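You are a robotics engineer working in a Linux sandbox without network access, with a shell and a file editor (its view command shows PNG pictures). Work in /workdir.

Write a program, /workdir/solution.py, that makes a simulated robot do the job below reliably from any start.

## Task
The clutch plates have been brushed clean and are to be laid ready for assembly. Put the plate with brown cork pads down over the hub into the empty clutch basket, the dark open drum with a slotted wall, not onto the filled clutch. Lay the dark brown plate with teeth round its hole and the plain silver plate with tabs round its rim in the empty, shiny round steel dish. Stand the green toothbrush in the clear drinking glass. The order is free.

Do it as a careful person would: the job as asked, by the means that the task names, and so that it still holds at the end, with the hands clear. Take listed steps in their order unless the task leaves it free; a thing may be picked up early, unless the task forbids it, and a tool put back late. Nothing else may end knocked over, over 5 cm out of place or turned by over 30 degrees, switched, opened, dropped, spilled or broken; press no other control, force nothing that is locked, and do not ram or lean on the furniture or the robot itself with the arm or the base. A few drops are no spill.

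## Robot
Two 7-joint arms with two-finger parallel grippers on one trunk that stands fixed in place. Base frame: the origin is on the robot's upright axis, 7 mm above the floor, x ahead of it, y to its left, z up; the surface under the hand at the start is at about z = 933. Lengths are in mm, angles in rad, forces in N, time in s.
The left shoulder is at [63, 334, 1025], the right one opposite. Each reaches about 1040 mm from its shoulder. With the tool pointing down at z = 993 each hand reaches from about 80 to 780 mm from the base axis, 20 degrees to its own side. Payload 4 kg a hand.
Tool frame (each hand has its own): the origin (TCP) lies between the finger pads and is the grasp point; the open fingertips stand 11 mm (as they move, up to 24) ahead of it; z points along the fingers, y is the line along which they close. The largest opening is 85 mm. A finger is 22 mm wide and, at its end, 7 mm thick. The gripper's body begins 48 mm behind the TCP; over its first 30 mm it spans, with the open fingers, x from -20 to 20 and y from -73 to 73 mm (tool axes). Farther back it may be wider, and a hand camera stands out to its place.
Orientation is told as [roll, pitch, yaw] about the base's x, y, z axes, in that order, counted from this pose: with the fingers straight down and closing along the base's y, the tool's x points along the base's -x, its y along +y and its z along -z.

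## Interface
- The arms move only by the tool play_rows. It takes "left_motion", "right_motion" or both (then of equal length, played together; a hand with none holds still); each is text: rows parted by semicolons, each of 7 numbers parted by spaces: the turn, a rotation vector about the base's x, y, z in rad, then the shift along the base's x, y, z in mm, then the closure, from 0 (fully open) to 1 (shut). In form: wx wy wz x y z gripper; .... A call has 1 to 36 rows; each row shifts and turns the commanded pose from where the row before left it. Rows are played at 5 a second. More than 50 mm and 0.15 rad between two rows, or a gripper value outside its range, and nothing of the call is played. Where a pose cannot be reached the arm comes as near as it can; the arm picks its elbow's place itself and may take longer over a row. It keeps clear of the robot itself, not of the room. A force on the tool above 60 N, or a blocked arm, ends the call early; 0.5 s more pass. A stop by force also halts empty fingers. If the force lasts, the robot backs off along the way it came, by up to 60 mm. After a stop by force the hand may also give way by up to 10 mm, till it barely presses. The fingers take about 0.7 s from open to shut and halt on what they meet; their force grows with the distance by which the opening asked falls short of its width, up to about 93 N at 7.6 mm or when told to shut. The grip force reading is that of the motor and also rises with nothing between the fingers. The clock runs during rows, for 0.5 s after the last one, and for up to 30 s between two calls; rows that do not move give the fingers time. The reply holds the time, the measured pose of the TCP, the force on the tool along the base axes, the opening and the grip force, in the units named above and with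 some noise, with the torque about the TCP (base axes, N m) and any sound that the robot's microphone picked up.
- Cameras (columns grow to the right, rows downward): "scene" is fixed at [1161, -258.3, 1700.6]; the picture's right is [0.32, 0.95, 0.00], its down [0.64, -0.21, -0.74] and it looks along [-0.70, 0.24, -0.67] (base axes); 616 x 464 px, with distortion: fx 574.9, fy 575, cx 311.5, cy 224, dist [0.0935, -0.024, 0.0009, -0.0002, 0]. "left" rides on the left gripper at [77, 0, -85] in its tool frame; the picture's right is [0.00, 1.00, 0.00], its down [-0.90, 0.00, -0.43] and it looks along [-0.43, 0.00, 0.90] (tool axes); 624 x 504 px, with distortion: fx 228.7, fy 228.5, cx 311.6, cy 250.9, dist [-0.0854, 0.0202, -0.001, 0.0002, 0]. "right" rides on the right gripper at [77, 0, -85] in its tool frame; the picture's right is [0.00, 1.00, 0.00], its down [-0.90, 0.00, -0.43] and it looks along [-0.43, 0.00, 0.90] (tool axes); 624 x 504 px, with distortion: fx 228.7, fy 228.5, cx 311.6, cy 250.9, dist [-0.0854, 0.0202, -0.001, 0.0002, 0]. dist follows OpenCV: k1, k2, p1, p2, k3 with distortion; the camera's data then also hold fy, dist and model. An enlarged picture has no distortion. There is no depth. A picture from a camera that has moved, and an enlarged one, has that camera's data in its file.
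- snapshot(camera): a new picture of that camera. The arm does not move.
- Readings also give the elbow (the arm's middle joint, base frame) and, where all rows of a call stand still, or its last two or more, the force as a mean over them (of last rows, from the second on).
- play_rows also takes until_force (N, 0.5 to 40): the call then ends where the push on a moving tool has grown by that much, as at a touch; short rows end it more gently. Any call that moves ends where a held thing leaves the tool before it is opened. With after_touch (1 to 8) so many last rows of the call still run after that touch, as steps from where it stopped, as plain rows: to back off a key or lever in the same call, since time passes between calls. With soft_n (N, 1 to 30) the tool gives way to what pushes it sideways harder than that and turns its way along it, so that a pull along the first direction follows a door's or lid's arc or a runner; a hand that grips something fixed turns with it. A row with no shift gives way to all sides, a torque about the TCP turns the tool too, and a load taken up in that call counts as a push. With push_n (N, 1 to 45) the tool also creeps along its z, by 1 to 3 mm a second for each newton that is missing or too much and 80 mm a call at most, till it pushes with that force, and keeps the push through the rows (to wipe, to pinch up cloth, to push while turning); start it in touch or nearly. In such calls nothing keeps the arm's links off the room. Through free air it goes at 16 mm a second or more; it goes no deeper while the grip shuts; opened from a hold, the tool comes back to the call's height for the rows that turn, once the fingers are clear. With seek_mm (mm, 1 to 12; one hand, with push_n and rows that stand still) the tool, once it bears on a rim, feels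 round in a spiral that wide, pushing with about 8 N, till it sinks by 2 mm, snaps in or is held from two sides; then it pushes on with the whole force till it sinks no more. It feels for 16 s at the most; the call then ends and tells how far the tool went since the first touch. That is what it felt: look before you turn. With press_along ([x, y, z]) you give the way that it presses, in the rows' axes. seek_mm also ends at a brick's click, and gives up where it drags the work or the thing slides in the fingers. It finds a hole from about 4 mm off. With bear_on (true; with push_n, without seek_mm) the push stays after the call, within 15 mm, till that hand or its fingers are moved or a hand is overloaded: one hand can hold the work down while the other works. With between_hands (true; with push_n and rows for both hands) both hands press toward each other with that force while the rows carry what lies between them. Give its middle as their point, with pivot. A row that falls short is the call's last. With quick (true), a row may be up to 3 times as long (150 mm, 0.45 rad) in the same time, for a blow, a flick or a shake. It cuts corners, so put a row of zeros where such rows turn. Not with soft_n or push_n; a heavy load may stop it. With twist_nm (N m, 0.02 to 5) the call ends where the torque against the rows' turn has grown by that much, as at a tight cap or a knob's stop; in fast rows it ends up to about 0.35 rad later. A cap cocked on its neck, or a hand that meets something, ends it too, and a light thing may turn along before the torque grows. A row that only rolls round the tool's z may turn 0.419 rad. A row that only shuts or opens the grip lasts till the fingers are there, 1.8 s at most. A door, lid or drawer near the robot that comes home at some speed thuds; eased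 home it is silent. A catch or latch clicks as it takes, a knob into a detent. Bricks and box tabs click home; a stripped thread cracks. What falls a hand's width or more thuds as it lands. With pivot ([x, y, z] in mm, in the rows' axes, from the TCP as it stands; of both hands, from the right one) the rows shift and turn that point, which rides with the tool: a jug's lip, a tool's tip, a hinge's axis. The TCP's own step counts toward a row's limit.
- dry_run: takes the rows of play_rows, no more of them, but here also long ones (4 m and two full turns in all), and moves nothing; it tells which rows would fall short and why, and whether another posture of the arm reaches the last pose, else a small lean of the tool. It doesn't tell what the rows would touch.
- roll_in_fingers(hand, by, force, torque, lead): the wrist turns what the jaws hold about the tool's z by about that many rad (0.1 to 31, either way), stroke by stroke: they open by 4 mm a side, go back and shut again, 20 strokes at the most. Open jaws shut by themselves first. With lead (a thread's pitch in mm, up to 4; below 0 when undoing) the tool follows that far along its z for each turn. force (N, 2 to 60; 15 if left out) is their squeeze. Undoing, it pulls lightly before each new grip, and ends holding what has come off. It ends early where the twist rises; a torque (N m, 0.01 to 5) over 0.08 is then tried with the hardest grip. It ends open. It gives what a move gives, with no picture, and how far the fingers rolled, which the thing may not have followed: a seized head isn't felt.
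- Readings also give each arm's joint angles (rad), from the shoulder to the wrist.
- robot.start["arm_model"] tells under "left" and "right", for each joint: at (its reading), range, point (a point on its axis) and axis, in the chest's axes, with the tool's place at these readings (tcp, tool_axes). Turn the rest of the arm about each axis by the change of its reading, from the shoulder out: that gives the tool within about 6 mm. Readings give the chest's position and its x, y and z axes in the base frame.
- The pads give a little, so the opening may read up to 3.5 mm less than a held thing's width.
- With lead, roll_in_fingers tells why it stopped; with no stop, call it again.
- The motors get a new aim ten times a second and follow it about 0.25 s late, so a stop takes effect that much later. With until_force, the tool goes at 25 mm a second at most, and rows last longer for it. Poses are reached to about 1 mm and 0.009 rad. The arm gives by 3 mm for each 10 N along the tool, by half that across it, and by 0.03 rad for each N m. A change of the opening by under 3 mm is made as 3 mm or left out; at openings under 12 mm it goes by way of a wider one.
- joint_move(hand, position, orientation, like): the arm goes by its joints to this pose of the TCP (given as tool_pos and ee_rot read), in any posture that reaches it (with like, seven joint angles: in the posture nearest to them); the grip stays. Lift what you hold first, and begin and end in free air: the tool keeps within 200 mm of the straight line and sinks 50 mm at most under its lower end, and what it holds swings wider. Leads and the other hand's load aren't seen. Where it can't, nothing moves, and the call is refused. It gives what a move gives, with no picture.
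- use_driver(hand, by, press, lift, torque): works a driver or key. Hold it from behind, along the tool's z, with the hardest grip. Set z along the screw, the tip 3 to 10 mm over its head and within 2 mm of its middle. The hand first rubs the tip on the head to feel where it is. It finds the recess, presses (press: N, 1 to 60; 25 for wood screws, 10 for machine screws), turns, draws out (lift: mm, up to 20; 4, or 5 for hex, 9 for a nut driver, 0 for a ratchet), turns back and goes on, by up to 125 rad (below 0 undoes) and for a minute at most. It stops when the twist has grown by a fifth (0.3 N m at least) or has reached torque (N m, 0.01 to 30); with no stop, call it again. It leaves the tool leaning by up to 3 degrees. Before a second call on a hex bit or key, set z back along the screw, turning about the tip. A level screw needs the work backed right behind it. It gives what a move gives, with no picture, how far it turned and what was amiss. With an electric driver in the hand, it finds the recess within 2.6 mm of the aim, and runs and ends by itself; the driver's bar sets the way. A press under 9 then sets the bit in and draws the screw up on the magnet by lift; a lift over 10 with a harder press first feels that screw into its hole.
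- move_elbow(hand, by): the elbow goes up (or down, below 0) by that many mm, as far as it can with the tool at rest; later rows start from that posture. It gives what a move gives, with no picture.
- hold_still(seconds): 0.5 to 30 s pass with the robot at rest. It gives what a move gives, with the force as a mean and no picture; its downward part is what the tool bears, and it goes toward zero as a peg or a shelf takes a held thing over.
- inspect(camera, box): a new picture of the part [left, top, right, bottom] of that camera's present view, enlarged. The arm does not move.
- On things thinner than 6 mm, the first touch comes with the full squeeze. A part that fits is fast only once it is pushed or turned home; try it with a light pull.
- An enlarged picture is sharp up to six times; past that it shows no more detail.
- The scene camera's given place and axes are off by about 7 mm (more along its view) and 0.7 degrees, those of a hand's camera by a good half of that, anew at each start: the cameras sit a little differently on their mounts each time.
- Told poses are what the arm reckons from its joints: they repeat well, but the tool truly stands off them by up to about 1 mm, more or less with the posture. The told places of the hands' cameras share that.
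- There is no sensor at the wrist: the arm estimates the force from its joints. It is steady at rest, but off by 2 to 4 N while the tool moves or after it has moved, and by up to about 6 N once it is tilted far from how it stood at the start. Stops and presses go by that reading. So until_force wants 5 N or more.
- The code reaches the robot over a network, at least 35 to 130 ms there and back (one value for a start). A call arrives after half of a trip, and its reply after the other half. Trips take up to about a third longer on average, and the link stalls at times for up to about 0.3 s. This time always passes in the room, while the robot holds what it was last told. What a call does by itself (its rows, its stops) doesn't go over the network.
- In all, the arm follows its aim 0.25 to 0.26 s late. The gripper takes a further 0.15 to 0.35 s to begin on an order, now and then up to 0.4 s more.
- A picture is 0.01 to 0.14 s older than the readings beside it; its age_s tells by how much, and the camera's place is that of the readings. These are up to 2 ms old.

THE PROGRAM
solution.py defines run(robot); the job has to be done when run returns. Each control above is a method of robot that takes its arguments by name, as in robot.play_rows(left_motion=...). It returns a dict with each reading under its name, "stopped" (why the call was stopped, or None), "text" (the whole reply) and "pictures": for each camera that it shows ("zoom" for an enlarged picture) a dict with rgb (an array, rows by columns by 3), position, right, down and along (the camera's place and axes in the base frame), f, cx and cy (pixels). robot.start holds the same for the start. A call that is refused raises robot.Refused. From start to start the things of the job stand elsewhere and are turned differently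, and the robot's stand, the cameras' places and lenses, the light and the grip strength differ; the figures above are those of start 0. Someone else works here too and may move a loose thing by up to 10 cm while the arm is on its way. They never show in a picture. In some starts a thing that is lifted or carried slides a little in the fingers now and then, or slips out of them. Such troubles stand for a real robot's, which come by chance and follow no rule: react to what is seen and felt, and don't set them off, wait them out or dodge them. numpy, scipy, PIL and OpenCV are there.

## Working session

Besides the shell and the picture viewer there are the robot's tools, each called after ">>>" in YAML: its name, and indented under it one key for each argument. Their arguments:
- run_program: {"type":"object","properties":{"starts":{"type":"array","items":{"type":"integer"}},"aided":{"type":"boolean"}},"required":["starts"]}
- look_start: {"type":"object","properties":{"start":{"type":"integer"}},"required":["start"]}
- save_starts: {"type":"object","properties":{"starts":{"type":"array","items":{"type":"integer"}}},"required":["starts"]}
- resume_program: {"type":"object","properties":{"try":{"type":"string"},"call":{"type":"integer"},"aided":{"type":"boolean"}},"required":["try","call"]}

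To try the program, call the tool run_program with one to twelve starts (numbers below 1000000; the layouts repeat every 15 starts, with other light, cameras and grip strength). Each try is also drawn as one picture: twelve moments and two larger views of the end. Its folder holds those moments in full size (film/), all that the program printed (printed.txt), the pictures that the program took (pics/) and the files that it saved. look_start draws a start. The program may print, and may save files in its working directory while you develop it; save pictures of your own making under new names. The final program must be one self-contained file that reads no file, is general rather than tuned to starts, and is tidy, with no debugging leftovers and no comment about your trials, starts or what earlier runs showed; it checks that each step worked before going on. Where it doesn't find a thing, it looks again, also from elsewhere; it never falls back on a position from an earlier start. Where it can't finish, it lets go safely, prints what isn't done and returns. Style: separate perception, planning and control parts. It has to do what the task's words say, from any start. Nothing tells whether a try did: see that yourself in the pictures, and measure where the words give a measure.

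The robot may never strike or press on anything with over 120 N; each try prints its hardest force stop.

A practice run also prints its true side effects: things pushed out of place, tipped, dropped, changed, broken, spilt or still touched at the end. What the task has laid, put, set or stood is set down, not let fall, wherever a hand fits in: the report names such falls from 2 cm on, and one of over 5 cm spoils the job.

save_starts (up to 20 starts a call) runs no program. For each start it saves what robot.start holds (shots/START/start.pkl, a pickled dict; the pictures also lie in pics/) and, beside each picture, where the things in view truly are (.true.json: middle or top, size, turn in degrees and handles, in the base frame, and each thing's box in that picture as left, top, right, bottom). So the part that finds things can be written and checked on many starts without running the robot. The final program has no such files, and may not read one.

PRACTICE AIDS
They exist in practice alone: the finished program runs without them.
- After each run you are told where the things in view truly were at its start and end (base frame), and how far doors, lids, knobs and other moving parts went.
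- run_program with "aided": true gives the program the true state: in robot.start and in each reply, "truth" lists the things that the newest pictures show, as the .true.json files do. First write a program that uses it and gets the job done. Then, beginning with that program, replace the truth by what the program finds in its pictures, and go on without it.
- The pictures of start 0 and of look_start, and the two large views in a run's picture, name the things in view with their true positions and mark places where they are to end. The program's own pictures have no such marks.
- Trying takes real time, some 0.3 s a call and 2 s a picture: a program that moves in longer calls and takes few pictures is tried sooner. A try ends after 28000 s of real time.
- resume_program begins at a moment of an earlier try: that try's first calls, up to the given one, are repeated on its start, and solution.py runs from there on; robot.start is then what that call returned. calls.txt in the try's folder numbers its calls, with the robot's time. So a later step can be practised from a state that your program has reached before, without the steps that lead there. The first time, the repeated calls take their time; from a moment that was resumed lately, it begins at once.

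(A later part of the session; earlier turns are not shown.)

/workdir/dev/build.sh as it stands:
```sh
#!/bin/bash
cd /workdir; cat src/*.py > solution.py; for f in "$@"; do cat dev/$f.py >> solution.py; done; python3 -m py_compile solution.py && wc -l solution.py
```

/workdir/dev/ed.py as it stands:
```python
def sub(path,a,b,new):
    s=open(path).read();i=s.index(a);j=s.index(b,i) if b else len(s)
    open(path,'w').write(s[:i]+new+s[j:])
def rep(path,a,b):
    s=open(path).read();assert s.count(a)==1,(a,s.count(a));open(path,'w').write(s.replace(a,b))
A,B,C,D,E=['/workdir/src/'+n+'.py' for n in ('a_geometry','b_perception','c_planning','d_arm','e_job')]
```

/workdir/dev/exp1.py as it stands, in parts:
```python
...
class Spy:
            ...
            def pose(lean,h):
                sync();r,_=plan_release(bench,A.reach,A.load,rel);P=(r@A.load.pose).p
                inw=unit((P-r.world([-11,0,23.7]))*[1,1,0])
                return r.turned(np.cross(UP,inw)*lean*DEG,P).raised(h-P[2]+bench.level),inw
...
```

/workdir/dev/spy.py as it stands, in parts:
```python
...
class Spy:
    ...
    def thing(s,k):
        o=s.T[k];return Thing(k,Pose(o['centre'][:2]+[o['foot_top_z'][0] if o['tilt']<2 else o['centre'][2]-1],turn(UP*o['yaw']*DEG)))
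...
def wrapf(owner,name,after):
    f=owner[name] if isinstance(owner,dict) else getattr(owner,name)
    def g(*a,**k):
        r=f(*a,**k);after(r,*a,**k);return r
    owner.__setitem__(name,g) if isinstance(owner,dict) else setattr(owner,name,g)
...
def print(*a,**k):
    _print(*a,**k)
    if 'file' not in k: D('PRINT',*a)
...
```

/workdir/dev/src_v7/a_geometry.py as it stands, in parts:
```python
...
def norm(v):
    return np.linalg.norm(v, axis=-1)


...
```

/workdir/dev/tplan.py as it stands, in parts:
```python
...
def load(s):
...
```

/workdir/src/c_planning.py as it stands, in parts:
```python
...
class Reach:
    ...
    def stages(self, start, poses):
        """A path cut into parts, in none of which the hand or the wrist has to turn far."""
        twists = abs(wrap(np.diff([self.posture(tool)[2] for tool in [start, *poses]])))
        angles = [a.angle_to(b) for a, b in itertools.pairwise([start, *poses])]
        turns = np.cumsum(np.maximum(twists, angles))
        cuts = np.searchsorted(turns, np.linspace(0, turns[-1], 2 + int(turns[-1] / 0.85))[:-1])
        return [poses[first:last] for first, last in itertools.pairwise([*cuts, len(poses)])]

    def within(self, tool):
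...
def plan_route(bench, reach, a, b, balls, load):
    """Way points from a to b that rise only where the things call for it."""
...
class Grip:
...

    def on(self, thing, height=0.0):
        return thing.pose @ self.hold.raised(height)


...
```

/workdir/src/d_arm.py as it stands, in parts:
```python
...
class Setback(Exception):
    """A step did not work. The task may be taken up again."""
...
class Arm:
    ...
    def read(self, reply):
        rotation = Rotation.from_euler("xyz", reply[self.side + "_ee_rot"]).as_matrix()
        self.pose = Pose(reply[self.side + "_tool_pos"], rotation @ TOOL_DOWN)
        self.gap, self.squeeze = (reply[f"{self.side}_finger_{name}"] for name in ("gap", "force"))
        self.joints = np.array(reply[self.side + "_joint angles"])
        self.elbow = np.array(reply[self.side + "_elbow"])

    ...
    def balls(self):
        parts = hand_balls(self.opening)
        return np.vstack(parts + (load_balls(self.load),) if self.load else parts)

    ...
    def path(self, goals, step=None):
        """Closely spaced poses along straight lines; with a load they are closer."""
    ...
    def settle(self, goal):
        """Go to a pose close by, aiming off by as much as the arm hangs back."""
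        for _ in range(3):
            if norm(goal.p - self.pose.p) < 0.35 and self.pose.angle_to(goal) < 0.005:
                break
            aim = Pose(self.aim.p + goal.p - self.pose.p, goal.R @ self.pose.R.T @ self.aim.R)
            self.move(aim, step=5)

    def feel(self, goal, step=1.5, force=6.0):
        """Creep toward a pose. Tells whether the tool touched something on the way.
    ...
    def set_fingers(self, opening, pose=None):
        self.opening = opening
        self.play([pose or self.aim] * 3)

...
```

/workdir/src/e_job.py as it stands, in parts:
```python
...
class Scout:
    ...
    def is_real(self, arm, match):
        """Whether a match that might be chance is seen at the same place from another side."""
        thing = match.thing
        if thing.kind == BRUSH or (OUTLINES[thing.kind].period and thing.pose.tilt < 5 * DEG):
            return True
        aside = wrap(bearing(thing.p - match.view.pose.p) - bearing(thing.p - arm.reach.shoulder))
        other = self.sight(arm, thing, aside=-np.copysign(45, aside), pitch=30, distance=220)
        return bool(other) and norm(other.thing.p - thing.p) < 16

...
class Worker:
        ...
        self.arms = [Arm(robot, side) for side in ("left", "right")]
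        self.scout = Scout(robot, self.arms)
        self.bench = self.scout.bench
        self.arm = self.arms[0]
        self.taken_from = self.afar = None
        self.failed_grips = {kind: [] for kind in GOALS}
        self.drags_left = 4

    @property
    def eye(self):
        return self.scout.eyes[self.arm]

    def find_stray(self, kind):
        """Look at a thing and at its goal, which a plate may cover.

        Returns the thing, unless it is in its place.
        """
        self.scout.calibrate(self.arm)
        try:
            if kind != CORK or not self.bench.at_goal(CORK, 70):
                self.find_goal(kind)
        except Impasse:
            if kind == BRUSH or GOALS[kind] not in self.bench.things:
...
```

View /workdir/dev/a.png

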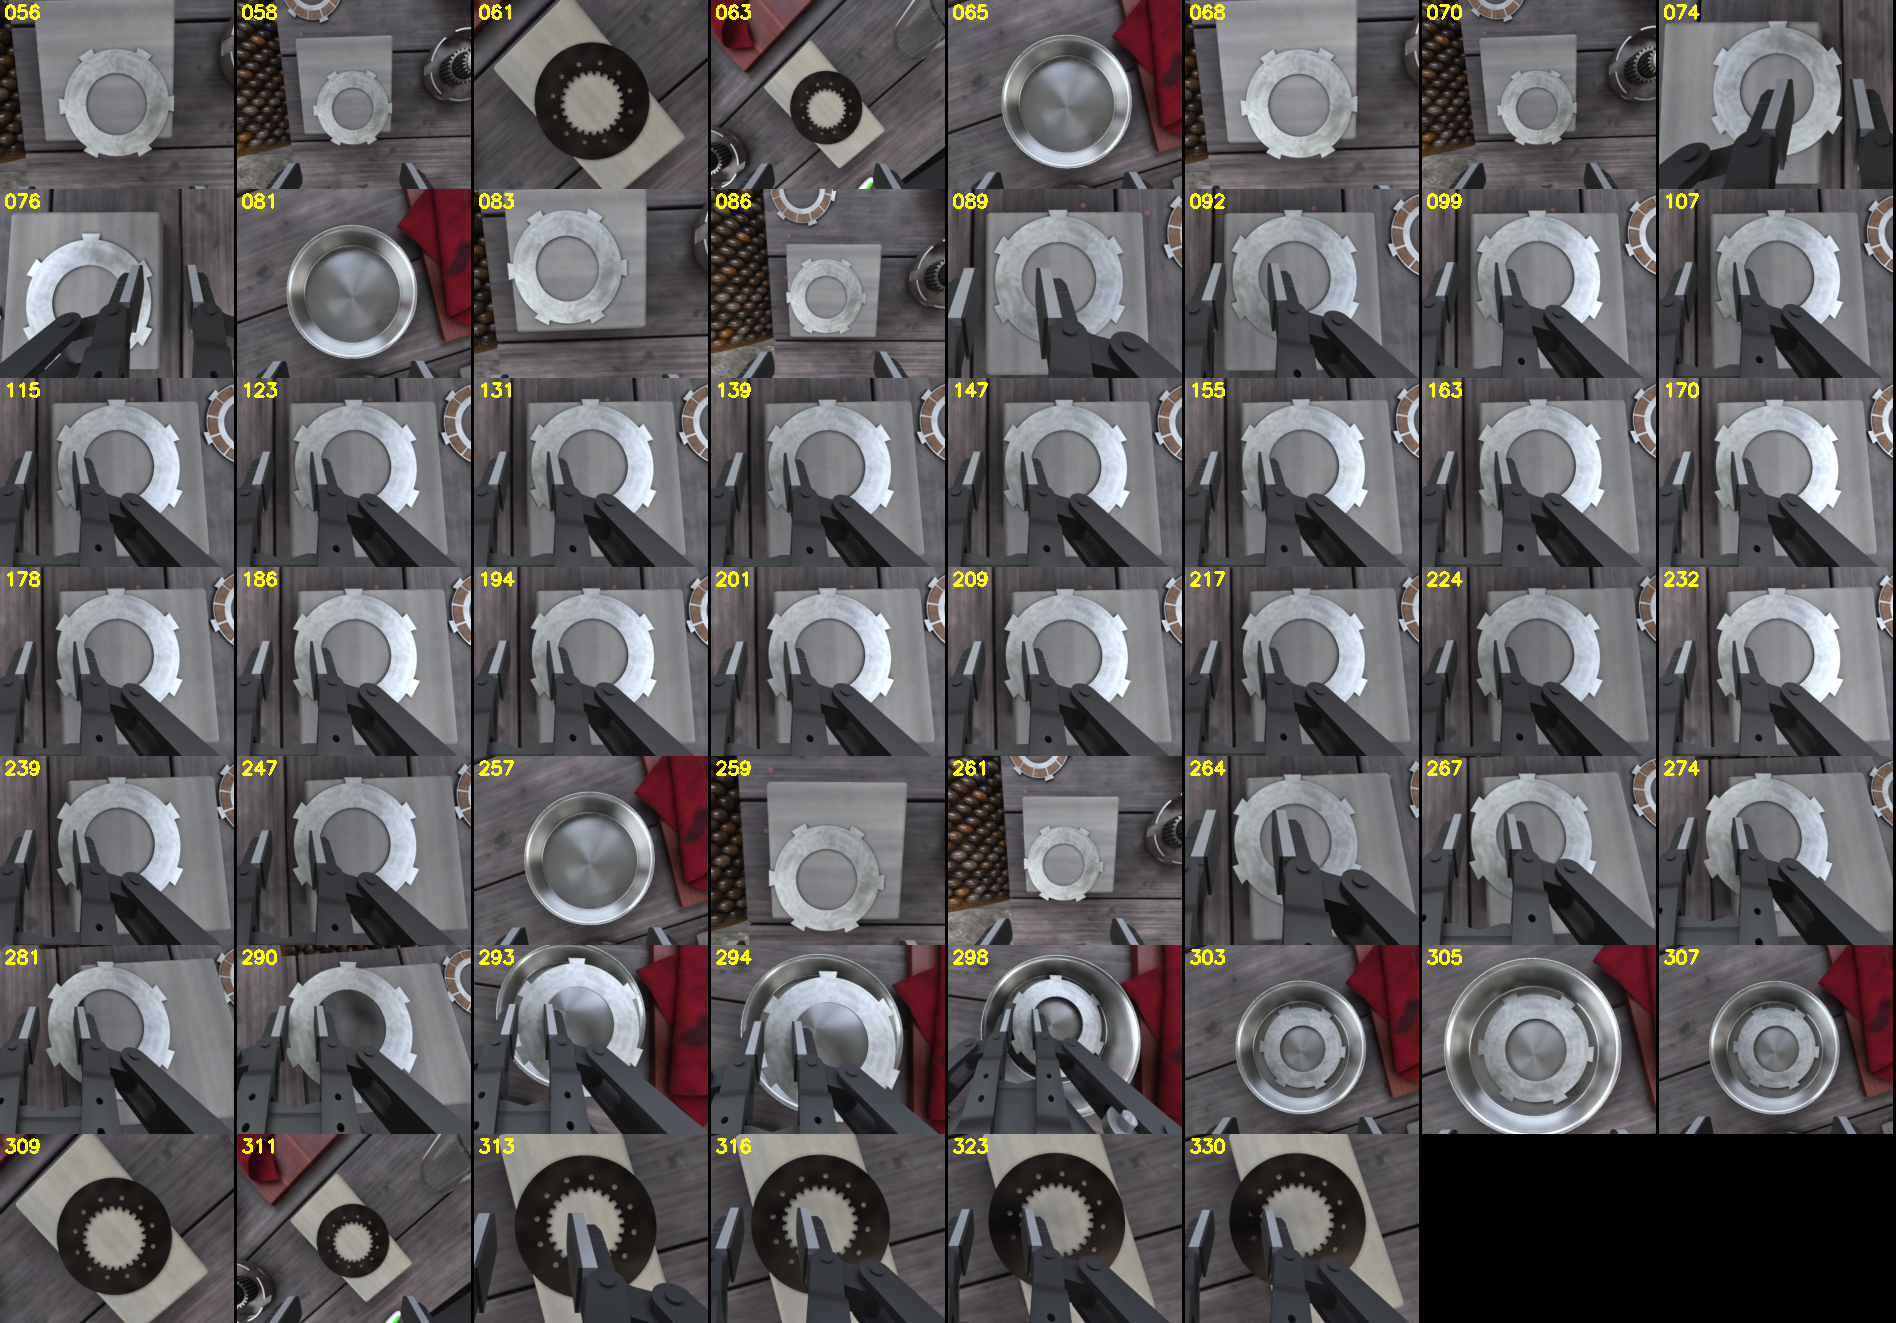

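```bash
cd /workdir && cat > dev/draw.py <<'E'
import pickle,numpy as np,glob,sys,re
np.set_printoptions(precision=1,suppress=True,linewidth=220)
for f in sorted(sum([glob.glob('runs/%s_*/trace.pkl'%r) for r in sys.argv[1:]],[])):
    T=pickle.load(open(f,'rb'));L={l['n']:l for l in pickle.load(open(f.replace('trace','log'),'rb'))}
    out=[];last=None
    for a,b in zip(T,T[1:]):
        if b['lab'].startswith('draw_over_edge'):
            h='right' if 'right_motion' in b['kw'] else 'left'
            prev=max(n for n in L if n<b['n']);nx=L.get(b['n']+1)
            if not nx or not nx['calls'] or not nx['calls'][-1][-1]: continue
            prog=np.linalg.norm((nx['calls'][-1][-1][0]-L[prev]['calls'][-1][-1][0])[:2])
            M=np.array([[float(x) for x in r.split()] for r in b['kw'][h+'_motion'].split(';')]).sum(0)
            k=nx['calls'][-1][1][:3]
            if a['lab'].startswith('feel<touch'): out.append('\n   '+k)
            out.append('%.0f/%.0f(c%.1f m%.1f)'%(prog,np.hypot(*M[3:5]),M[5],b['r'][h+'_tool_pos'][2]-a['r'][h+'_tool_pos'][2]))
    print(f[5:-10],*out)
E
python3 dev/draw.py 038 034 | cut -c1-260
```

```text
034_start17 
   tab 13/14(c0.2 m0.4) 6/10(c0.0 m0.0) 
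   too 6/14(c0.2 m1.2) 8/14(c0.0 m0.5)
034_start2 
   tab 9/14(c0.2 m0.3) 9/13(c0.1 m-0.1) 
   too 7/14(c0.2 m0.3) 7/15(c0.1 m0.2) 7/14(c0.1 m0.3) 4/12(c0.2 m-0.1)
034_start47 
   tab 8/13(c0.2 m0.3) 9/14(c-0.2 m-0.2) 
   too 5/14(c0.2 m1.4) 7/14(c-0.2 m0.2) 6/14(c0.1 m0.1) 7/15(c-0.1 m-0.4) 3/11(c0.0 m0.1) 1/9(c0.1 m0.3) 2/9(c0.0 m-0.3)
034_start50 
   too 5/14(c0.2 m1.1) 5/14(c0.4 m1.3) 6/15(c0.5 m0.7) 4/13(c0.4 m1.3) 6/14(c0.4 m0.5) 2/9(c0.5 m0.6) 3/10(c0.5 m0.4) 1/9(c0.5 m0.5)
034_start54 
   tab 8/14(c0.2 m0.0) 9/14(c0.2 m-0.1) 
   too 7/14(c0.2 m1.1) 5/14(c0.2 m1.4) 5/15(c0.2 m1.3) 5/15(c-0.1 m0.3) 4/13(c0.0 m0.3) 1/9(c0.1 m0.2) 2/9(c0.2 m0.8) 3/10(c-0.2 m-0.1) 3/10(c0.2 m0.0)
034_start57 
   tab 8/13(c0.2 m0.0) 9/14(c-0.2 m-0.4) 
   too 5/14(c0.2 m1.2) 5/14(c0.1 m1.2) 4/14(c0.3 m1.5) 6/14(c0.1 m0.7) 5/14(c-0.1 m0.0) 4/11(c0.1 m-0.2) 3/9(c0.1 m-0.3) 1/9(c0.1 m0.1)
038_start106 
   tab 10/14(c0.2 m0.2) 7/13(c0.2 m0.1) 
   tab 9/14(c0.2 m0.1) 9/14(c-0.1 m-0.3) 8/14(c0.3 m-0.1) 4/9(c0.4 m-0.5) 
   too 7/15(c0.2 m0.3) 7/14(c0.0 m0.0) 8/14(c0.1 m0.3) 4/11(c0.2 m0.3) 5/9(c0.0 m-1.1)
038_start113 
   tab 8/14(c0.2 m0.1) 8/14(c0.3 m0.3) 
   too 6/15(c0.2 m0.0) 7/14(c0.1 m0.0) 7/14(c0.2 m-0.1) 6/14(c0.2 m0.1) 2/9(c0.2 m0.5) 3/9(c0.0 m-0.5) 3/9(c0.0 m-0.4)
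038_start118 
   tab 8/14(c0.2 m0.1) 9/15(c0.2 m-0.2) 
   too 7/13(c0.2 m0.9) 6/15(c0.3 m1.1) 6/14(c0.0 m0.3) 6/15(c0.4 m1.0) 0/10(c0.0 m0.1) 5/9(c0.1 m0.1) 4/9(c0.2 m-0.1)
038_start17 
   tab 10/14(c0.2 m-0.1) 9/13(c0.1 m-0.4) 
   too 8/14(c0.2 m0.6) 14/14(c0.1 m0.2) 7/14(c0.1 m-0.2) 3/10(c0.4 m0.2) 3/9(c0.1 m-0.3)
038_start2 
   tab 9/14(c0.2 m0.3) 9/13(c0.0 m-0.3) 
   too 5/14(c0.2 m1.5) 6/14(c0.2 m0.3) 5/13(c-0.1 m0.6) 4/14(c0.3 m1.7) 6/15(c0.1 m0.4) 1/12(c0.2 m-0.3)
038_start47 
   tab 11/13(c0.2 m0.5) 9/14(c0.2 m0.3) 12/14(c0.1 m0.2) 9/14(c0.0 m-0.3) 5/10(c0.1 m-0.1) 
   too 5/14(c0.2 m0.2) 5/14(c0.0 m-0.1) 6/14(c-0.2 m-0.1) 6/13(c0.0 m0.1) 4/12(c0.1 m0.2) 1/9(c0.1 m0.2) 1/9(c-0.2 m-0.1) 1/9(c0.1 m-0.3) 1/9(c0.1 m-0.1) 1/9(c0.0 m-0.3) 0/9(c-0.3 m-0.5) 1/9(c0.0 m-0.6) 1/9(c0.1 m0.2)
038_start5 
   tab 8/14(c0.2 m0.3) 10/15(c0.2 m0.0) 
   too 6/14(c0.2 m0.4) 5/14(c0.3 m1.0) 6/14(c0.0 m0.6) 6/14(c0.1 m0.5) 3/10(c0.3 m0.3) 2/9(c0.2 m0.1) 3/9(c0.1 m-0.2)
038_start9 
   tab 9/13(c0.2 m0.6) 9/15(c-0.3 m-0.5) 
   too 6/14(c0.2 m0.8) 5/14(c0.2 m1.4) 6/14(c0.1 m0.8) 5/14(c0.1 m1.1) 
   too 6/10(c0.2 m-0.5)
```

```bash
cd /workdir && python3 - <<'E'
import json,numpy as np
np.set_printoptions(precision=1,suppress=True,linewidth=200)
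for n in (92,99,107,115,123,131,139,147,247,267,274,281):
    j=json.load(open(f'runs/040_start124/pics/{n:03d}_zoom.json'))
    print(n,np.array(j['position']))
E
cat > solution.py <<'E'
def run(robot):
    s=robot.start
    print({k:v for k,v in s.items() if k in('left_tool_pos','left_ee_rot','left_force','left_finger_gap')})
    r=robot.play_rows(left_motion="0 0 0 0 0 0.2 0.635;"+";".join(["0 0 0 -3 0 0 0.635"]*5))
    print({k:v for k,v in r.items() if k in('left_tool_pos','left_force','left_finger_gap')})
    print([(o['centre'],o['foot_top_z']) for o in robot.snapshot(camera='left')['truth'] if 'tabbed' in o['name']])
E
```

```text
92 [ 489.1  373.3 1143.1]
99 [ 473.7  372.7 1129.3]
107 [ 473.1  372.  1127.4]
115 [ 471.9  372.9 1127.1]
123 [ 470.9  371.8 1127.1]
131 [ 470.7  371.1 1127.2]
139 [ 469.5  371.8 1127.4]
147 [ 468.9  371.1 1127.2]
247 [ 456.3  371.4 1127. ]
267 [ 471.6  352.1 1142.9]
274 [ 456.7  350.7 1125.4]
281 [ 446.6  350.4 1125.4]
```

>>> resume_program:
  try: "040_start124"
  call: 101
  aided: true

```text
start 124: the program ran to its end; ended at 135 s after 2 calls; force stops 0; side effects: none; picture: runs/044_start124/film.png
truly, at the start (base frame, mm): cork-lined clutch plate middle [691.0, 406.0, 937.0], turned -99.0 degrees; clutch basket top [574.0, 170.0, 938.0], turned -87.0 degrees; toothed clutch plate middle [515.0, -33.0, 981.0], turned -87.0 degrees; steel parts dish middle [736.0, 139.0, 956.0], turned -87.0 degrees; tabbed clutch plate middle [505.0, 338.0, 986.0], turned -87.0 degrees; green toothbrush middle [342.0, 70.0, 943.0], turned 105.0 degrees; tumbler middle [516.0, -210.0, 981.0], turned -164.0 degrees; wood offcut middle [515.0, -33.0, 958.0], turned 3.0 degrees; empty clutch basket middle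 [574.0, 170.0, 961.0], turned -87.0 degrees
truly, at the end (base frame, mm): cork-lined clutch plate middle [691.0, 406.0, 937.0], turned -99.0 degrees; clutch basket top [574.0, 170.0, 938.0], turned -87.0 degrees; toothed clutch plate middle [515.0, -33.0, 981.0], turned -87.0 degrees; steel parts dish middle [736.0, 139.0, 956.0], turned -87.0 degrees; tabbed clutch plate middle [516.0, 358.0, 986.0], turned -88.0 degrees; green toothbrush middle [342.0, 70.0, 943.0], turned 105.0 degrees; tumbler middle [516.0, -210.0, 981.0], turned -164.0 degrees; wood offcut middle [534.0, 348.0, 960.0], turned -87.0 degrees; empty clutch basket middle [574.0, 170.0, 961.0], turned -87.0 degrees; wood offcut middle [515.0, -33.0, 958.0], turned 3.0 degrees
truly, parts that move: idle screw of the near carburettor turns from 0 (shut) to 720 (open) degrees: 0 at the start, 0 to 0 on the way, 0 at the end
{'left_tool_pos': [485.5, 348.6, 1011.4], 'left_ee_rot': [-0.004, 0.519, -1.534], 'left_force': [-1.4, -2.1, 2.5], 'left_finger_gap': 28.8}
{'left_tool_pos': [470.7, 348.6, 1011.4], 'left_force': [-0.8, -3.3, 1.5], 'left_finger_gap': 31.9}
[([516.0, 358.0, 986.0], [985.0, 987.0])]
```

```bash
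cd /workdir && python3 - <<'E'
exec(open('dev/ed.py').read())
rep(E,'''        thing = match.thing
        for clear in (14 if thing.kind == BRUSH else 6, 3):
            arm.settle(grip.on(thing, clear))
            touched = arm.feel(grip.on(thing, -(grip.depth or GRIP_DEPTH)))
''','''        thing, depth = match.thing, grip.depth if grip.may_sink else 15
        for clear in (14 if thing.kind == BRUSH else 6, 3):
            arm.settle(grip.on(thing, clear))
            lowest = grip.on(thing, -depth)
            touched = arm.feel(lowest) or arm.pose.p[2] > lowest.p[2] + 2.5
''')
rep(C,'''    def on(self, thing, height=0.0):
''','''    @property
    def may_sink(self):
        """Whether there may be nothing under the fingertips as they first come down."""
        return self.depth > 0 and (self.edge is None or norm(self.edge) < 26)

    def on(self, thing, height=0.0):
''')
E
dev/build.sh; python3 dev/lint.py; awk 'length>100' solution.py; python3 dev/tplan.py > dev/plan_new3.txt; diff dev/plan_new2.txt dev/plan_new3.txt | head; cat dev/x_near2.py dev/x_near3.py dev/x_drop.py
```

```text
1997 solution.py
unused run
undefined set()
1,15c1,15
< 0 3.8s l 2.5 30@-94 e176>30@-27 h22 t3 | l 2.8 30@-19 e86>30@-15 h20 t0 | l 11.1 45@34>45@-94 h43 t0 | l 1.6 12@118>50@-80 h96 t62
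< 1 3.7s l 2.5 30@-89 e-180>30@-27 h22 t3 | l 2.8 30@-14 e91>30@-15 h20 t0 | l 10.6 45@47>45@-89 h43 t0 | l 1.7 180@-115>62@-69 h96 t62
< 2 3.4s l 3.8 40@-92 e178>40@-26 h22 t4 | l 4.0 40@-16 e88>40@-18 h22 t4 | l 11.9 45@-38>45@-32 h46 t0 | l 4.1 180@-91>60@-69 h94 t60
< 3 3.8s l 2.5 30@-90 e-180>30@-27 h22 t3 | l 2.8 30@-14 e90>30@-15 h20 t0 | l 11.5 45@81>45@-90 h45 t0 | l 0.7 25@-101>37@-90 h96 t62
< 4 4.1s l 2.5 30@-87 e-180>30@-17 h22 t4 | l 2.7 30@-11 e93>30@-5 h20 t0 | l 11.2 45@81>45@33 h44 t0 | l 1.6 12@105>50@-80 h96 t62
< 5 4.0s l 2.5 30@-96 e174>30@-37 h22 t4 | l 2.9 30@-21 e84>30@-24 h20 t0 | l 10.6 45@21>45@-96 h44 t0 | l 0.9 12@-76>50@-90 h96 t62
< 6 3.4s l 2.6 30@-88 e-178>30@-37 h22 t4 | l 2.8 30@-12 e92>30@-34 h20 t0 | l 10.8 45@6>45@-88 h43 t0 | l 1.0 25@-91>37@-69 h96 t62
< 7 3.8s l 2.5 30@-93 e177>30@-27 h22 t3 | l 2.9 30@-17 e87>30@-15 h20 t0 | l 10.6 45@-18>45@-93 h43 t0 | l 1.1 12@89>50@-90 h96 t62
< 8 4.0s l 2.5 30@-88 e-180>30@-27 h22 t3 | l 2.7 30@-12 e92>30@-5 h20 t0 | l 10.7 45@52>45@-88 h45 t0 | l 2.1 12@123>50@-69 h96 t62
# experiment: let each plate go once, close to its goal
_rng=np.random.default_rng();_done=set();_tr=Arm.travel;_LIMIT=1100
def _drop(self,bench,goal):
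    if not self.load or self.load.kind in _done: return _tr(self,bench,goal)
    k=self.load.kind
    path=self.path(plan_route(bench,self.reach,self.aim,goal,self.balls(),self.load),step=8)
    want=_rng.uniform(10,100) if k==CORK else _rng.uniform(38,75)
    d=[norm(((t@self.load.pose).p-bench.things[GOALS[k]].p)[:2]) for t in path]
    i=min(len(d)-1,([x<want for x in d]+[True]).index(True))
    self.play(path[:i+1]);o=self.opening;_done.add(k)
    self.set_fingers(self.gap+9);self.set_fingers(o)
    raise Setback('FORCED DROP at %d'%d[i])
Arm.travel=_drop
_wa=Worker.work_at
Worker.work_at=lambda s,k,n:_wa(s,k,n) if GOALS[k]==DISH else None
for _n in('drag','ease_in'): wrapf(Worker,_n,lambda r,w,t,n=_n:D(n.upper(),err(t)))
# experiment: let each plate go once, close to its goal
_rng=np.random.default_rng();_done=set();_tr=Arm.travel;_LIMIT=1100
def _drop(self,bench,goal):
    if not self.load or self.load.kind in _done: return _tr(self,bench,goal)
    k=self.load.kind
    path=self.path(plan_route(bench,self.reach,self.aim,goal,self.balls(),self.load),step=8)
    want=_rng.uniform(10,100) if k==CORK else _rng.uniform(56,72)
    d=[norm(((t@self.load.pose).p-bench.things[GOALS[k]].p)[:2]) for t in path]
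    i=min(len(d)-1,([x<want for x in d]+[True]).index(True))
    self.play(path[:i+1]);o=self.opening;_done.add(k)
    self.set_fingers(self.gap+9);self.set_fingers(o)
    raise Setback('FORCED DROP at %d'%d[i])
Arm.travel=_drop
_wa=Worker.work_at
Worker.work_at=lambda s,k,n:_wa(s,k,n) if k in PLATES else None
for _n in('drag','ease_in'): wrapf(Worker,_n,lambda r,w,t,n=_n:D(n.upper(),err(t)))
_dragged=set();_pa=Worker.put_away
def _put(s,t):
    if t.kind in _done and t.kind not in _dragged and not (t.kind==CORK and s.bench.at_goal(CORK,20)):
        _dragged.add(t.kind);tg=drag_target(s.bench,s.arm.reach,t)
        print('FORCED DRAG',err(t),tg)
        with suppress(Impasse): return s.drag(t)
        print('no drag')
    _pa(s,t)
Worker.put_away=_put
# experiment: let each thing go once, somewhere on its way
_rng=np.random.default_rng();_done=set();_tr=Arm.travel;_LIMIT=900
def _drop(self,bench,goal):
    if not self.load or self.load.kind in _done: return _tr(self,bench,goal)
    _done.add(self.load.kind)
    way=[self.aim]+plan_route(bench,self.reach,self.aim,goal,self.balls(),self.load)
    path=[t for a,b in itertools.pairwise(way) for t in self.reach.line(a,b,20,.12)]
    want=_rng.uniform(30,min(400,norm((goal.p-self.aim.p)[:2])))
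    far=[norm(((t@self.load.pose).p-(self.aim@self.load.pose).p)[:2])>want for t in path]
    self.play(path[:(far+[True]).index(True)+1]);o=self.opening
    self.set_fingers(self.gap+12);self.set_fingers(o)
    raise Setback('FORCED DROP at %d'%want)
Arm.travel=_drop
```

```bash
cd /workdir && diff <(sed 's/ [0-9.]*s / /' dev/plan_new2.txt) <(sed 's/ [0-9.]*s / /' dev/plan_new3.txt) | head -8; python3 - <<'E'
exec(open('dev/ed.py').read())
rep(C,'''        cuts = np.searchsorted(turns, np.linspace(0, turns[-1], 2 + int(turns[-1] / 0.85))[:-1])
        return [poses[first:last] for first, last in itertools.pairwise([*cuts, len(poses)])]
''','''        marks = np.linspace(0, turns[-1], 1 + int(turns[-1] / 0.85), endpoint=False)
        cuts = [*np.unique(np.searchsorted(turns, marks)), len(poses)]
        return [poses[first:last] for first, last in itertools.pairwise(cuts)]
''')
E
cat > dev/x_mid.py <<'E'
# experiment: let each thing go once, at a random row of its way
_rng=np.random.default_rng();_done=set();_tr=Arm.travel;_pl=Arm.play;_LIMIT=1500;_left=[None]
def _drop(self,bench,goal):
    if self.load and self.load.kind not in _done:
        _done.add(self.load.kind)
        n=len(self.path(plan_route(bench,self.reach,self.aim,goal,self.balls(),self.load)))
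        _left[0]=int(_rng.integers(1,n))
    return _tr(self,bench,goal)
def _play(self,poses,**o):
    if _left[0] is None or not self.load: _left[0]=None;return _pl(self,poses,**o)
    if len(poses)<_left[0]: _left[0]-=len(poses);return _pl(self,poses,**o)
    n,_left[0]=_left[0],None
    _pl(self,poses[:n]);op=self.opening
    self.set_fingers(self.gap+10);self.set_fingers(op)
    raise Setback('FORCED DROP')
Arm.travel=_drop;Arm.play=_play
for _n in('drag','ease_in'): wrapf(Worker,_n,lambda r,w,t,n=_n:D(n.upper(),err(t)))
E
dev/build.sh spy x_mid
```

```text
2093 solution.py
```

>>> run_program:
  starts: [125,124,132,133,134,135,136,137,138,141]
  aided: true

```text
start 125: the program ran to its end; ended at 701 s after 532 calls; force stops 0; side effects: none; picture: runs/045_start125/film.png
truly, at the start (base frame, mm): cork-lined clutch plate middle [735.0, 219.0, 949.0], turned 22.0 degrees; clutch basket top [518.0, 54.0, 950.0], turned -96.0 degrees; toothed clutch plate middle [426.0, -137.0, 993.0], turned -96.0 degrees; steel parts dish middle [673.0, -4.0, 969.0], turned -96.0 degrees; tabbed clutch plate middle [478.0, 231.0, 998.0], turned -96.0 degrees; green toothbrush middle [324.0, 85.0, 955.0], turned -77.0 degrees; tumbler middle [332.0, -348.0, 994.0], turned 134.0 degrees; wood offcut middle [426.0, -137.0, 970.0], turned -6.0 degrees; empty clutch basket middle [518.0, 54.0, 973.0], turned -96.0 degrees; hardwood board middle [674.0, -214.0, 954.0], turned -96.0 degrees; red rag middle [700.0, -187.0, 965.0], its own corners [[569.0, -135.0, 961.0], [628.0, -272.0, 961.0], [807.0, -278.0, 959.0], [726.0, -91.0, 955.0]], 54% lying open
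truly, at the end (base frame, mm): cork-lined clutch plate middle [517.0, 54.0, 952.0], turned 83.0 degrees; clutch basket top [518.0, 54.0, 950.0], turned -96.0 degrees; toothed clutch plate middle [674.0, -1.0, 964.0], turned -175.0 degrees; steel parts dish middle [673.0, -4.0, 969.0], turned -96.0 degrees; tabbed clutch plate middle [673.0, -6.0, 962.0], turned 148.0 degrees; green toothbrush middle [331.0, -377.0, 1040.0], turned -85.0 degrees; tumbler middle [332.0, -348.0, 994.0], turned 134.0 degrees; oiling brush middle [463.0, -609.0, 955.0], turned 84.0 degrees; steel wash tray middle [569.0, -611.0, 985.0], turned -96.0 degrees
truly, parts that move: idle screw of the near carburettor turns from 0 (shut) to 720 (open) degrees: 0 at the start, 0 to 0 on the way, 0 at the end
tabbed plate: stopped in row 7 (left hand): the held thing left the tool
tabbed plate: FORCED DROP
toothed plate: FORCED DROP
toothed plate: stopped in row 8 (left hand): the held thing left the tool
cork plate: FORCED DROP
cork plate: the cork plate has moved
toothbrush: FORCED DROP
Done.

start 124: the program ran to its end; ended at 642 s after 501 calls; force stops 0; side effects: none; picture: runs/045_start124/film.png
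truly, at the start (base frame, mm): cork-lined clutch plate middle [691.0, 406.0, 937.0], turned -99.0 degrees; clutch basket top [574.0, 170.0, 938.0], turned -87.0 degrees; toothed clutch plate middle [515.0, -33.0, 981.0], turned -87.0 degrees; steel parts dish middle [736.0, 139.0, 956.0], turned -87.0 degrees; tabbed clutch plate middle [505.0, 338.0, 986.0], turned -87.0 degrees; green toothbrush middle [342.0, 70.0, 943.0], turned 105.0 degrees; tumbler middle [516.0, -210.0, 981.0], turned -164.0 degrees; wood offcut middle [515.0, -33.0, 958.0], turned 3.0 degrees; empty clutch basket middle [574.0, 170.0, 961.0], turned -87.0 degrees
truly, at the end (base frame, mm): cork-lined clutch plate middle [575.0, 170.0, 940.0], turned -148.0 degrees; clutch basket top [574.0, 170.0, 938.0], turned -87.0 degrees; toothed clutch plate middle [737.0, 139.0, 952.0], turned -175.0 degrees; steel parts dish middle [736.0, 139.0, 956.0], turned -87.0 degrees; tabbed clutch plate middle [739.0, 140.0, 950.0], turned -99.0 degrees; green toothbrush middle [529.0, -233.0, 1028.0], turned -58.0 degrees; tumbler middle [516.0, -209.0, 981.0], turned -164.0 degrees
truly, parts that move: idle screw of the near carburettor turns from 0 (shut) to 720 (open) degrees: 0 at the start, 0 to 0 on the way, 0 at the end
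tabbed plate: FORCED DROP
tabbed plate: stopped in row 4 (left hand): the held thing left the tool
toothed plate: FORCED DROP
toothed plate: stopped in row 1 (right hand): the held thing left the tool
toothed plate: stopped in row 3 (right hand): the held thing left the tool
toothed plate: stopped in row 5 (right hand): the held thing left the tool
cork plate: FORCED DROP
toothbrush: FORCED DROP
Done.

start 132: the program ran to its end; ended at 525 s after 391 calls; force stops 0; side effects: none; picture: runs/045_start132/film.png
truly, at the start (base frame, mm): cork-lined clutch plate middle [750.0, 336.0, 940.0], turned 64.0 degrees; clutch basket top [556.0, 157.0, 941.0], turned -88.0 degrees; toothed clutch plate middle [493.0, -45.0, 984.0], turned -88.0 degrees; steel parts dish middle [717.0, 123.0, 959.0], turned -88.0 degrees; tabbed clutch plate middle [490.0, 326.0, 989.0], turned -88.0 degrees; green toothbrush middle [370.0, -85.0, 945.0], turned -88.0 degrees; tumbler middle [438.0, -257.0, 984.0], turned -166.0 degrees; wood offcut middle [493.0, -45.0, 960.0], turned 2.0 degrees; empty clutch basket middle [556.0, 157.0, 964.0], turned -88.0 degrees; wood offcut middle [519.0, 336.0, 963.0], turned -88.0 degrees
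truly, at the end (base frame, mm): cork-lined clutch plate middle [555.0, 157.0, 943.0], turned -87.0 degrees; clutch basket top [555.0, 156.0, 941.0], turned -88.0 degrees; toothed clutch plate middle [725.0, 121.0, 954.0], turned -90.0 degrees; steel parts dish middle [721.0, 121.0, 959.0], turned -88.0 degrees; tabbed clutch plate middle [722.0, 117.0, 953.0], turned 11.0 degrees; green toothbrush middle [431.0, -284.0, 1031.0], turned -108.0 degrees; tumbler middle [438.0, -258.0, 984.0], turned -166.0 degrees
truly, parts that move: idle screw of the near carburettor turns from 0 (shut) to 720 (open) degrees: 0 at the start, 0 to 0 on the way, 0 at the end
tabbed plate: FORCED DROP
toothed plate: FORCED DROP
cork plate: FORCED DROP
toothbrush: FORCED DROP
Done.

start 133: the program ran to its end; ended at 549 s after 411 calls; force stops 0; side effects: none; picture: runs/045_start133/film.png
truly, at the start (base frame, mm): cork-lined clutch plate middle [741.0, 270.0, 938.0], turned 135.0 degrees; clutch basket top [535.0, 121.0, 939.0], turned -87.0 degrees; toothed clutch plate middle [474.0, -82.0, 982.0], turned -87.0 degrees; steel parts dish middle [696.0, 88.0, 957.0], turned -87.0 degrees; tabbed clutch plate middle [467.0, 289.0, 987.0], turned -87.0 degrees; green toothbrush middle [355.0, 227.0, 944.0], turned -100.0 degrees; tumbler middle [514.0, -385.0, 982.0], turned 88.0 degrees; wood offcut middle [474.0, -82.0, 959.0], turned 3.0 degrees; wood offcut middle [497.0, 299.0, 961.0], turned -87.0 degrees; empty clutch basket middle [535.0, 121.0, 962.0], turned -87.0 degrees
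truly, at the end (base frame, mm): cork-lined clutch plate middle [533.0, 121.0, 941.0], turned 32.0 degrees; clutch basket top [534.0, 121.0, 939.0], turned -87.0 degrees; toothed clutch plate middle [701.0, 91.0, 953.0], turned -146.0 degrees; steel parts dish middle [696.0, 88.0, 957.0], turned -87.0 degrees; tabbed clutch plate middle [699.0, 88.0, 951.0], turned -21.0 degrees; green toothbrush middle [523.0, -410.0, 1029.0], turned -72.0 degrees; tumbler middle [514.0, -385.0, 982.0], turned 88.0 degrees; oiling brush middle [584.0, -543.0, 944.0], turned 93.0 degrees
tabbed plate: stopped in row 5 (left hand): the held thing left the tool
toothed plate: FORCED DROP
cork plate: the cork plate has moved
cork plate: FORCED DROP
toothbrush: FORCED DROP
Done.

start 134: the program ran to its end; ended at 474 s after 344 calls; force stops 0; side effects: none; picture: runs/045_start134/film.png
truly, at the start (base frame, mm): cork-lined clutch plate middle [783.0, 331.0, 943.0], turned -158.0 degrees; clutch basket top [588.0, 114.0, 944.0], turned -85.0 degrees; toothed clutch plate middle [536.0, -91.0, 987.0], turned -85.0 degrees; steel parts dish middle [751.0, 88.0, 962.0], turned -85.0 degrees; tabbed clutch plate middle [514.0, 280.0, 992.0], turned -85.0 degrees; green toothbrush middle [411.0, 141.0, 948.0], turned 100.0 degrees; tumbler middle [548.0, -327.0, 987.0], turned -41.0 degrees; wood offcut middle [536.0, -91.0, 963.0], turned 5.0 degrees; empty clutch basket middle [588.0, 114.0, 967.0], turned -85.0 degrees
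truly, at the end (base frame, mm): cork-lined clutch plate middle [588.0, 114.0, 946.0], turned 93.0 degrees; clutch basket top [588.0, 115.0, 944.0], turned -85.0 degrees; toothed clutch plate middle [752.0, 88.0, 957.0], turned -92.0 degrees; steel parts dish middle [751.0, 88.0, 962.0], turned -85.0 degrees; tabbed clutch plate middle [754.0, 88.0, 956.0], turned -20.0 degrees; green toothbrush middle [562.0, -351.0, 1034.0], turned -57.0 degrees; tumbler middle [548.0, -327.0, 987.0], turned -41.0 degrees
truly, parts that move: idle screw of the near carburettor turns from 0 (shut) to 720 (open) degrees: 0 at the start, 0 to 0 on the way, 0 at the end; idle screw of the far carburettor turns from 0 (shut) to 720 (open) degrees: 0 at the start, 0 to 0 on the way, 0 at the end
tabbed plate: FORCED DROP
toothed plate: FORCED DROP
cork plate: FORCED DROP
toothbrush: FORCED DROP
Done.

start 135: the program ran to its end; ended at 611 s after 488 calls; force stops 0; side effects: none; picture: runs/045_start135/film.png
truly, at the start (base frame, mm): cork-lined clutch plate middle [695.0, 202.0, 935.0], turned 35.0 degrees; clutch basket top [562.0, 66.0, 936.0], turned -94.0 degrees; toothed clutch plate middle [477.0, -128.0, 979.0], turned -94.0 degrees; steel parts dish middle [718.0, 15.0, 954.0], turned -94.0 degrees; tabbed clutch plate middle [515.0, 242.0, 984.0], turned -94.0 degrees; green toothbrush middle [382.0, 206.0, 940.0], turned 118.0 degrees; tumbler middle [475.0, -292.0, 979.0], turned 57.0 degrees; wood offcut middle [477.0, -128.0, 955.0], turned -4.0 degrees; wood offcut middle [545.0, 248.0, 958.0], turned -94.0 degrees; empty clutch basket middle [562.0, 66.0, 958.0], turned -94.0 degrees
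truly, at the end (base frame, mm): cork-lined clutch plate middle [562.0, 67.0, 937.0], turned 26.0 degrees; clutch basket top [562.0, 67.0, 936.0], turned -94.0 degrees; toothed clutch plate middle [704.0, 19.0, 955.0], turned -94.0 degrees; steel parts dish middle [719.0, 15.0, 954.0], turned -95.0 degrees; tabbed clutch plate middle [724.0, 15.0, 948.0], turned -27.0 degrees; green toothbrush middle [490.0, -315.0, 1025.0], turned -58.0 degrees; tumbler middle [475.0, -292.0, 979.0], turned 57.0 degrees; oiling brush middle [531.0, -598.0, 940.0], turned 86.0 degrees
tabbed plate: stopped in row 5 (left hand): the held thing left the tool
toothed plate: FORCED DROP
toothed plate: stopped in row 6 (left hand): the held thing left the tool
toothed plate: stopped in row 4 (left hand): the held thing left the tool
toothed plate: stopped in row 4 (left hand): the held thing left the tool
cork plate: FORCED DROP
toothbrush: FORCED DROP
Done.

start 136: the program ran to its end; ended at 530 s after 403 calls; force stops 0; side effects: none; picture: runs/045_start136/film.png
truly, at the start (base frame, mm): cork-lined clutch plate middle [704.0, 329.0, 944.0], turned 168.0 degrees; clutch basket top [580.0, 99.0, 945.0], turned -89.0 degrees; toothed clutch plate middle [514.0, -103.0, 988.0], turned -89.0 degrees; steel parts dish middle [741.0, 62.0, 963.0], turned -89.0 degrees; tabbed clutch plate middle [517.0, 269.0, 993.0], turned -89.0 degrees; green toothbrush middle [357.0, 147.0, 950.0], turned -115.0 degrees; tumbler middle [453.0, -457.0, 988.0], turned -118.0 degrees; wood offcut middle [514.0, -103.0, 965.0], turned 1.0 degrees; empty clutch basket middle [580.0, 99.0, 967.0], turned -89.0 degrees
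truly, at the end (base frame, mm): cork-lined clutch plate middle [579.0, 98.0, 947.0], turned 91.0 degrees; clutch basket top [578.0, 99.0, 945.0], turned -89.0 degrees; toothed clutch plate middle [739.0, 60.0, 959.0], turned -97.0 degrees; steel parts dish middle [741.0, 62.0, 963.0], turned -89.0 degrees; tabbed clutch plate middle [745.0, 64.0, 957.0], turned -1.0 degrees; green toothbrush middle [457.0, -486.0, 1035.0], turned -88.0 degrees; tumbler middle [453.0, -457.0, 988.0], turned -118.0 degrees
truly, parts that move: idle screw of the near carburettor turns from 0 (shut) to 720 (open) degrees: 0 at the start, 0 to 0 on the way, 0 at the end
tabbed plate: FORCED DROP
toothed plate: FORCED DROP
cork plate: stopped in row 6 (left hand): the held thing left the tool
toothbrush: FORCED DROP
Done.

start 137: the program ran to its end; ended at 613 s after 452 calls; force stops 0; side effects: none; picture: runs/045_start137/film.png
truly, at the start (base frame, mm): cork-lined clutch plate middle [821.0, 205.0, 944.0], turned -98.0 degrees; clutch basket top [707.0, 42.0, 945.0], turned -92.0 degrees; toothed clutch plate middle [631.0, -157.0, 988.0], turned -92.0 degrees; steel parts dish middle [865.0, -3.0, 963.0], turned -92.0 degrees; tabbed clutch plate middle [651.0, 214.0, 993.0], turned -92.0 degrees; green toothbrush middle [582.0, 163.0, 950.0], turned -91.0 degrees; tumbler middle [477.0, -359.0, 988.0], turned 82.0 degrees; wood offcut middle [631.0, -157.0, 965.0], turned -2.0 degrees; wood offcut middle [681.0, 222.0, 967.0], turned -92.0 degrees
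truly, at the end (base frame, mm): cork-lined clutch plate middle [707.0, 41.0, 947.0], turned -94.0 degrees; clutch basket top [707.0, 41.0, 945.0], turned -92.0 degrees; toothed clutch plate middle [873.0, 5.0, 959.0], turned 164.0 degrees; steel parts dish middle [865.0, -2.0, 963.0], turned -92.0 degrees; tabbed clutch plate middle [869.0, 0.0, 957.0], turned -80.0 degrees; green toothbrush middle [484.0, -387.0, 1035.0], turned -80.0 degrees; tumbler middle [477.0, -359.0, 988.0], turned 82.0 degrees
truly, parts that move: idle screw of the near carburettor turns from 0 (shut) to 720 (open) degrees: 0 at the start, 0 to 0 on the way, 0 at the end
tabbed plate: FORCED DROP
toothed plate: FORCED DROP
cork plate: FORCED DROP
toothbrush: FORCED DROP
toothbrush: the toothbrush has moved
Done.

start 138: the program ran to its end; ended at 605 s after 466 calls; force stops 0; side effects: none; picture: runs/045_start138/film.png
truly, at the start (base frame, mm): cork-lined clutch plate middle [674.0, 333.0, 935.0], turned -158.0 degrees; clutch basket top [545.0, 104.0, 936.0], turned -90.0 degrees; toothed clutch plate middle [473.0, -96.0, 979.0], turned -90.0 degrees; steel parts dish middle [704.0, 62.0, 954.0], turned -90.0 degrees; tabbed clutch plate middle [486.0, 276.0, 984.0], turned -90.0 degrees; green toothbrush middle [332.0, 159.0, 940.0], turned -101.0 degrees; tumbler middle [343.0, -286.0, 979.0], turned 171.0 degrees; wood offcut middle [473.0, -96.0, 956.0], turned 0.0 degrees; empty clutch basket middle [545.0, 104.0, 959.0], turned -90.0 degrees
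truly, at the end (base frame, mm): cork-lined clutch plate middle [546.0, 103.0, 938.0], turned 148.0 degrees; clutch basket top [545.0, 104.0, 936.0], turned -90.0 degrees; toothed clutch plate middle [706.0, 62.0, 949.0], turned 40.0 degrees; steel parts dish middle [704.0, 62.0, 954.0], turned -90.0 degrees; tabbed clutch plate middle [706.0, 60.0, 948.0], turned -63.0 degrees; green toothbrush middle [349.0, -313.0, 1025.0], turned -78.0 degrees; tumbler middle [343.0, -286.0, 979.0], turned 171.0 degrees; oiling brush middle [558.0, -561.0, 941.0], turned 90.0 degrees
tabbed plate: stopped in row 7 (left hand): the held thing left the tool
tabbed plate: stopped in row 7 (left hand): the held thing left the tool
toothed plate: FORCED DROP
cork plate: FORCED DROP
cork plate: stopped in row 7 (left hand): the held thing left the tool
toothbrush: FORCED DROP
Done.

start 141: the program ran to its end; ended at 457 s after 355 calls; force stops 0; side effects: none; picture: runs/045_start141/film.png
truly, at the start (base frame, mm): cork-lined clutch plate middle [830.0, 246.0, 943.0], turned 6.0 degrees; clutch basket top [495.0, 167.0, 944.0], turned -88.0 degrees; toothed clutch plate middle [432.0, -35.0, 987.0], turned -88.0 degrees; steel parts dish middle [656.0, 133.0, 962.0], turned -88.0 degrees; tabbed clutch plate middle [429.0, 336.0, 992.0], turned -88.0 degrees; green toothbrush middle [300.0, 337.0, 948.0], turned -91.0 degrees; tumbler middle [441.0, -204.0, 987.0], turned -60.0 degrees; wood offcut middle [432.0, -35.0, 964.0], turned 2.0 degrees; wood offcut middle [459.0, 346.0, 966.0], turned -88.0 degrees; empty clutch basket middle [495.0, 167.0, 966.0], turned -88.0 degrees; hardwood board middle [688.0, -75.0, 947.0], turned -88.0 degrees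; red rag middle [710.0, -44.0, 958.0], its own corners [[573.0, -11.0, 953.0], [652.0, -139.0, 954.0], [830.0, -118.0, 952.0], [721.0, 55.0, 953.0]], 54% lying open
truly, at the end (base frame, mm): cork-lined clutch plate middle [494.0, 168.0, 946.0], turned -89.0 degrees; clutch basket top [495.0, 167.0, 944.0], turned -88.0 degrees; toothed clutch plate middle [649.0, 138.0, 957.0], turned -127.0 degrees; steel parts dish middle [656.0, 133.0, 962.0], turned -88.0 degrees; tabbed clutch plate middle [661.0, 131.0, 956.0], turned -1.0 degrees; green toothbrush middle [447.0, -232.0, 1034.0], turned -71.0 degrees; tumbler middle [441.0, -204.0, 987.0], turned -60.0 degrees; wood offcut middle [458.0, 346.0, 966.0], turned -88.0 degrees; oiling brush middle [537.0, -497.0, 949.0], turned 92.0 degrees
tabbed plate: FORCED DROP
toothed plate: FORCED DROP
cork plate: FORCED DROP
toothbrush: FORCED DROP
Done.
```

```bash
cd /workdir && dev/build.sh && python3 dev/lint.py; wc -l solution.py; awk 'length>100' solution.py | wc -l; grep -n -i -E "spy|x_mid|truth|debug|open\(|imwrite|savefig|pickle" solution.py | head -20
```

```text
1998 solution.py
unused run
undefined set()
1998 solution.py
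0
```

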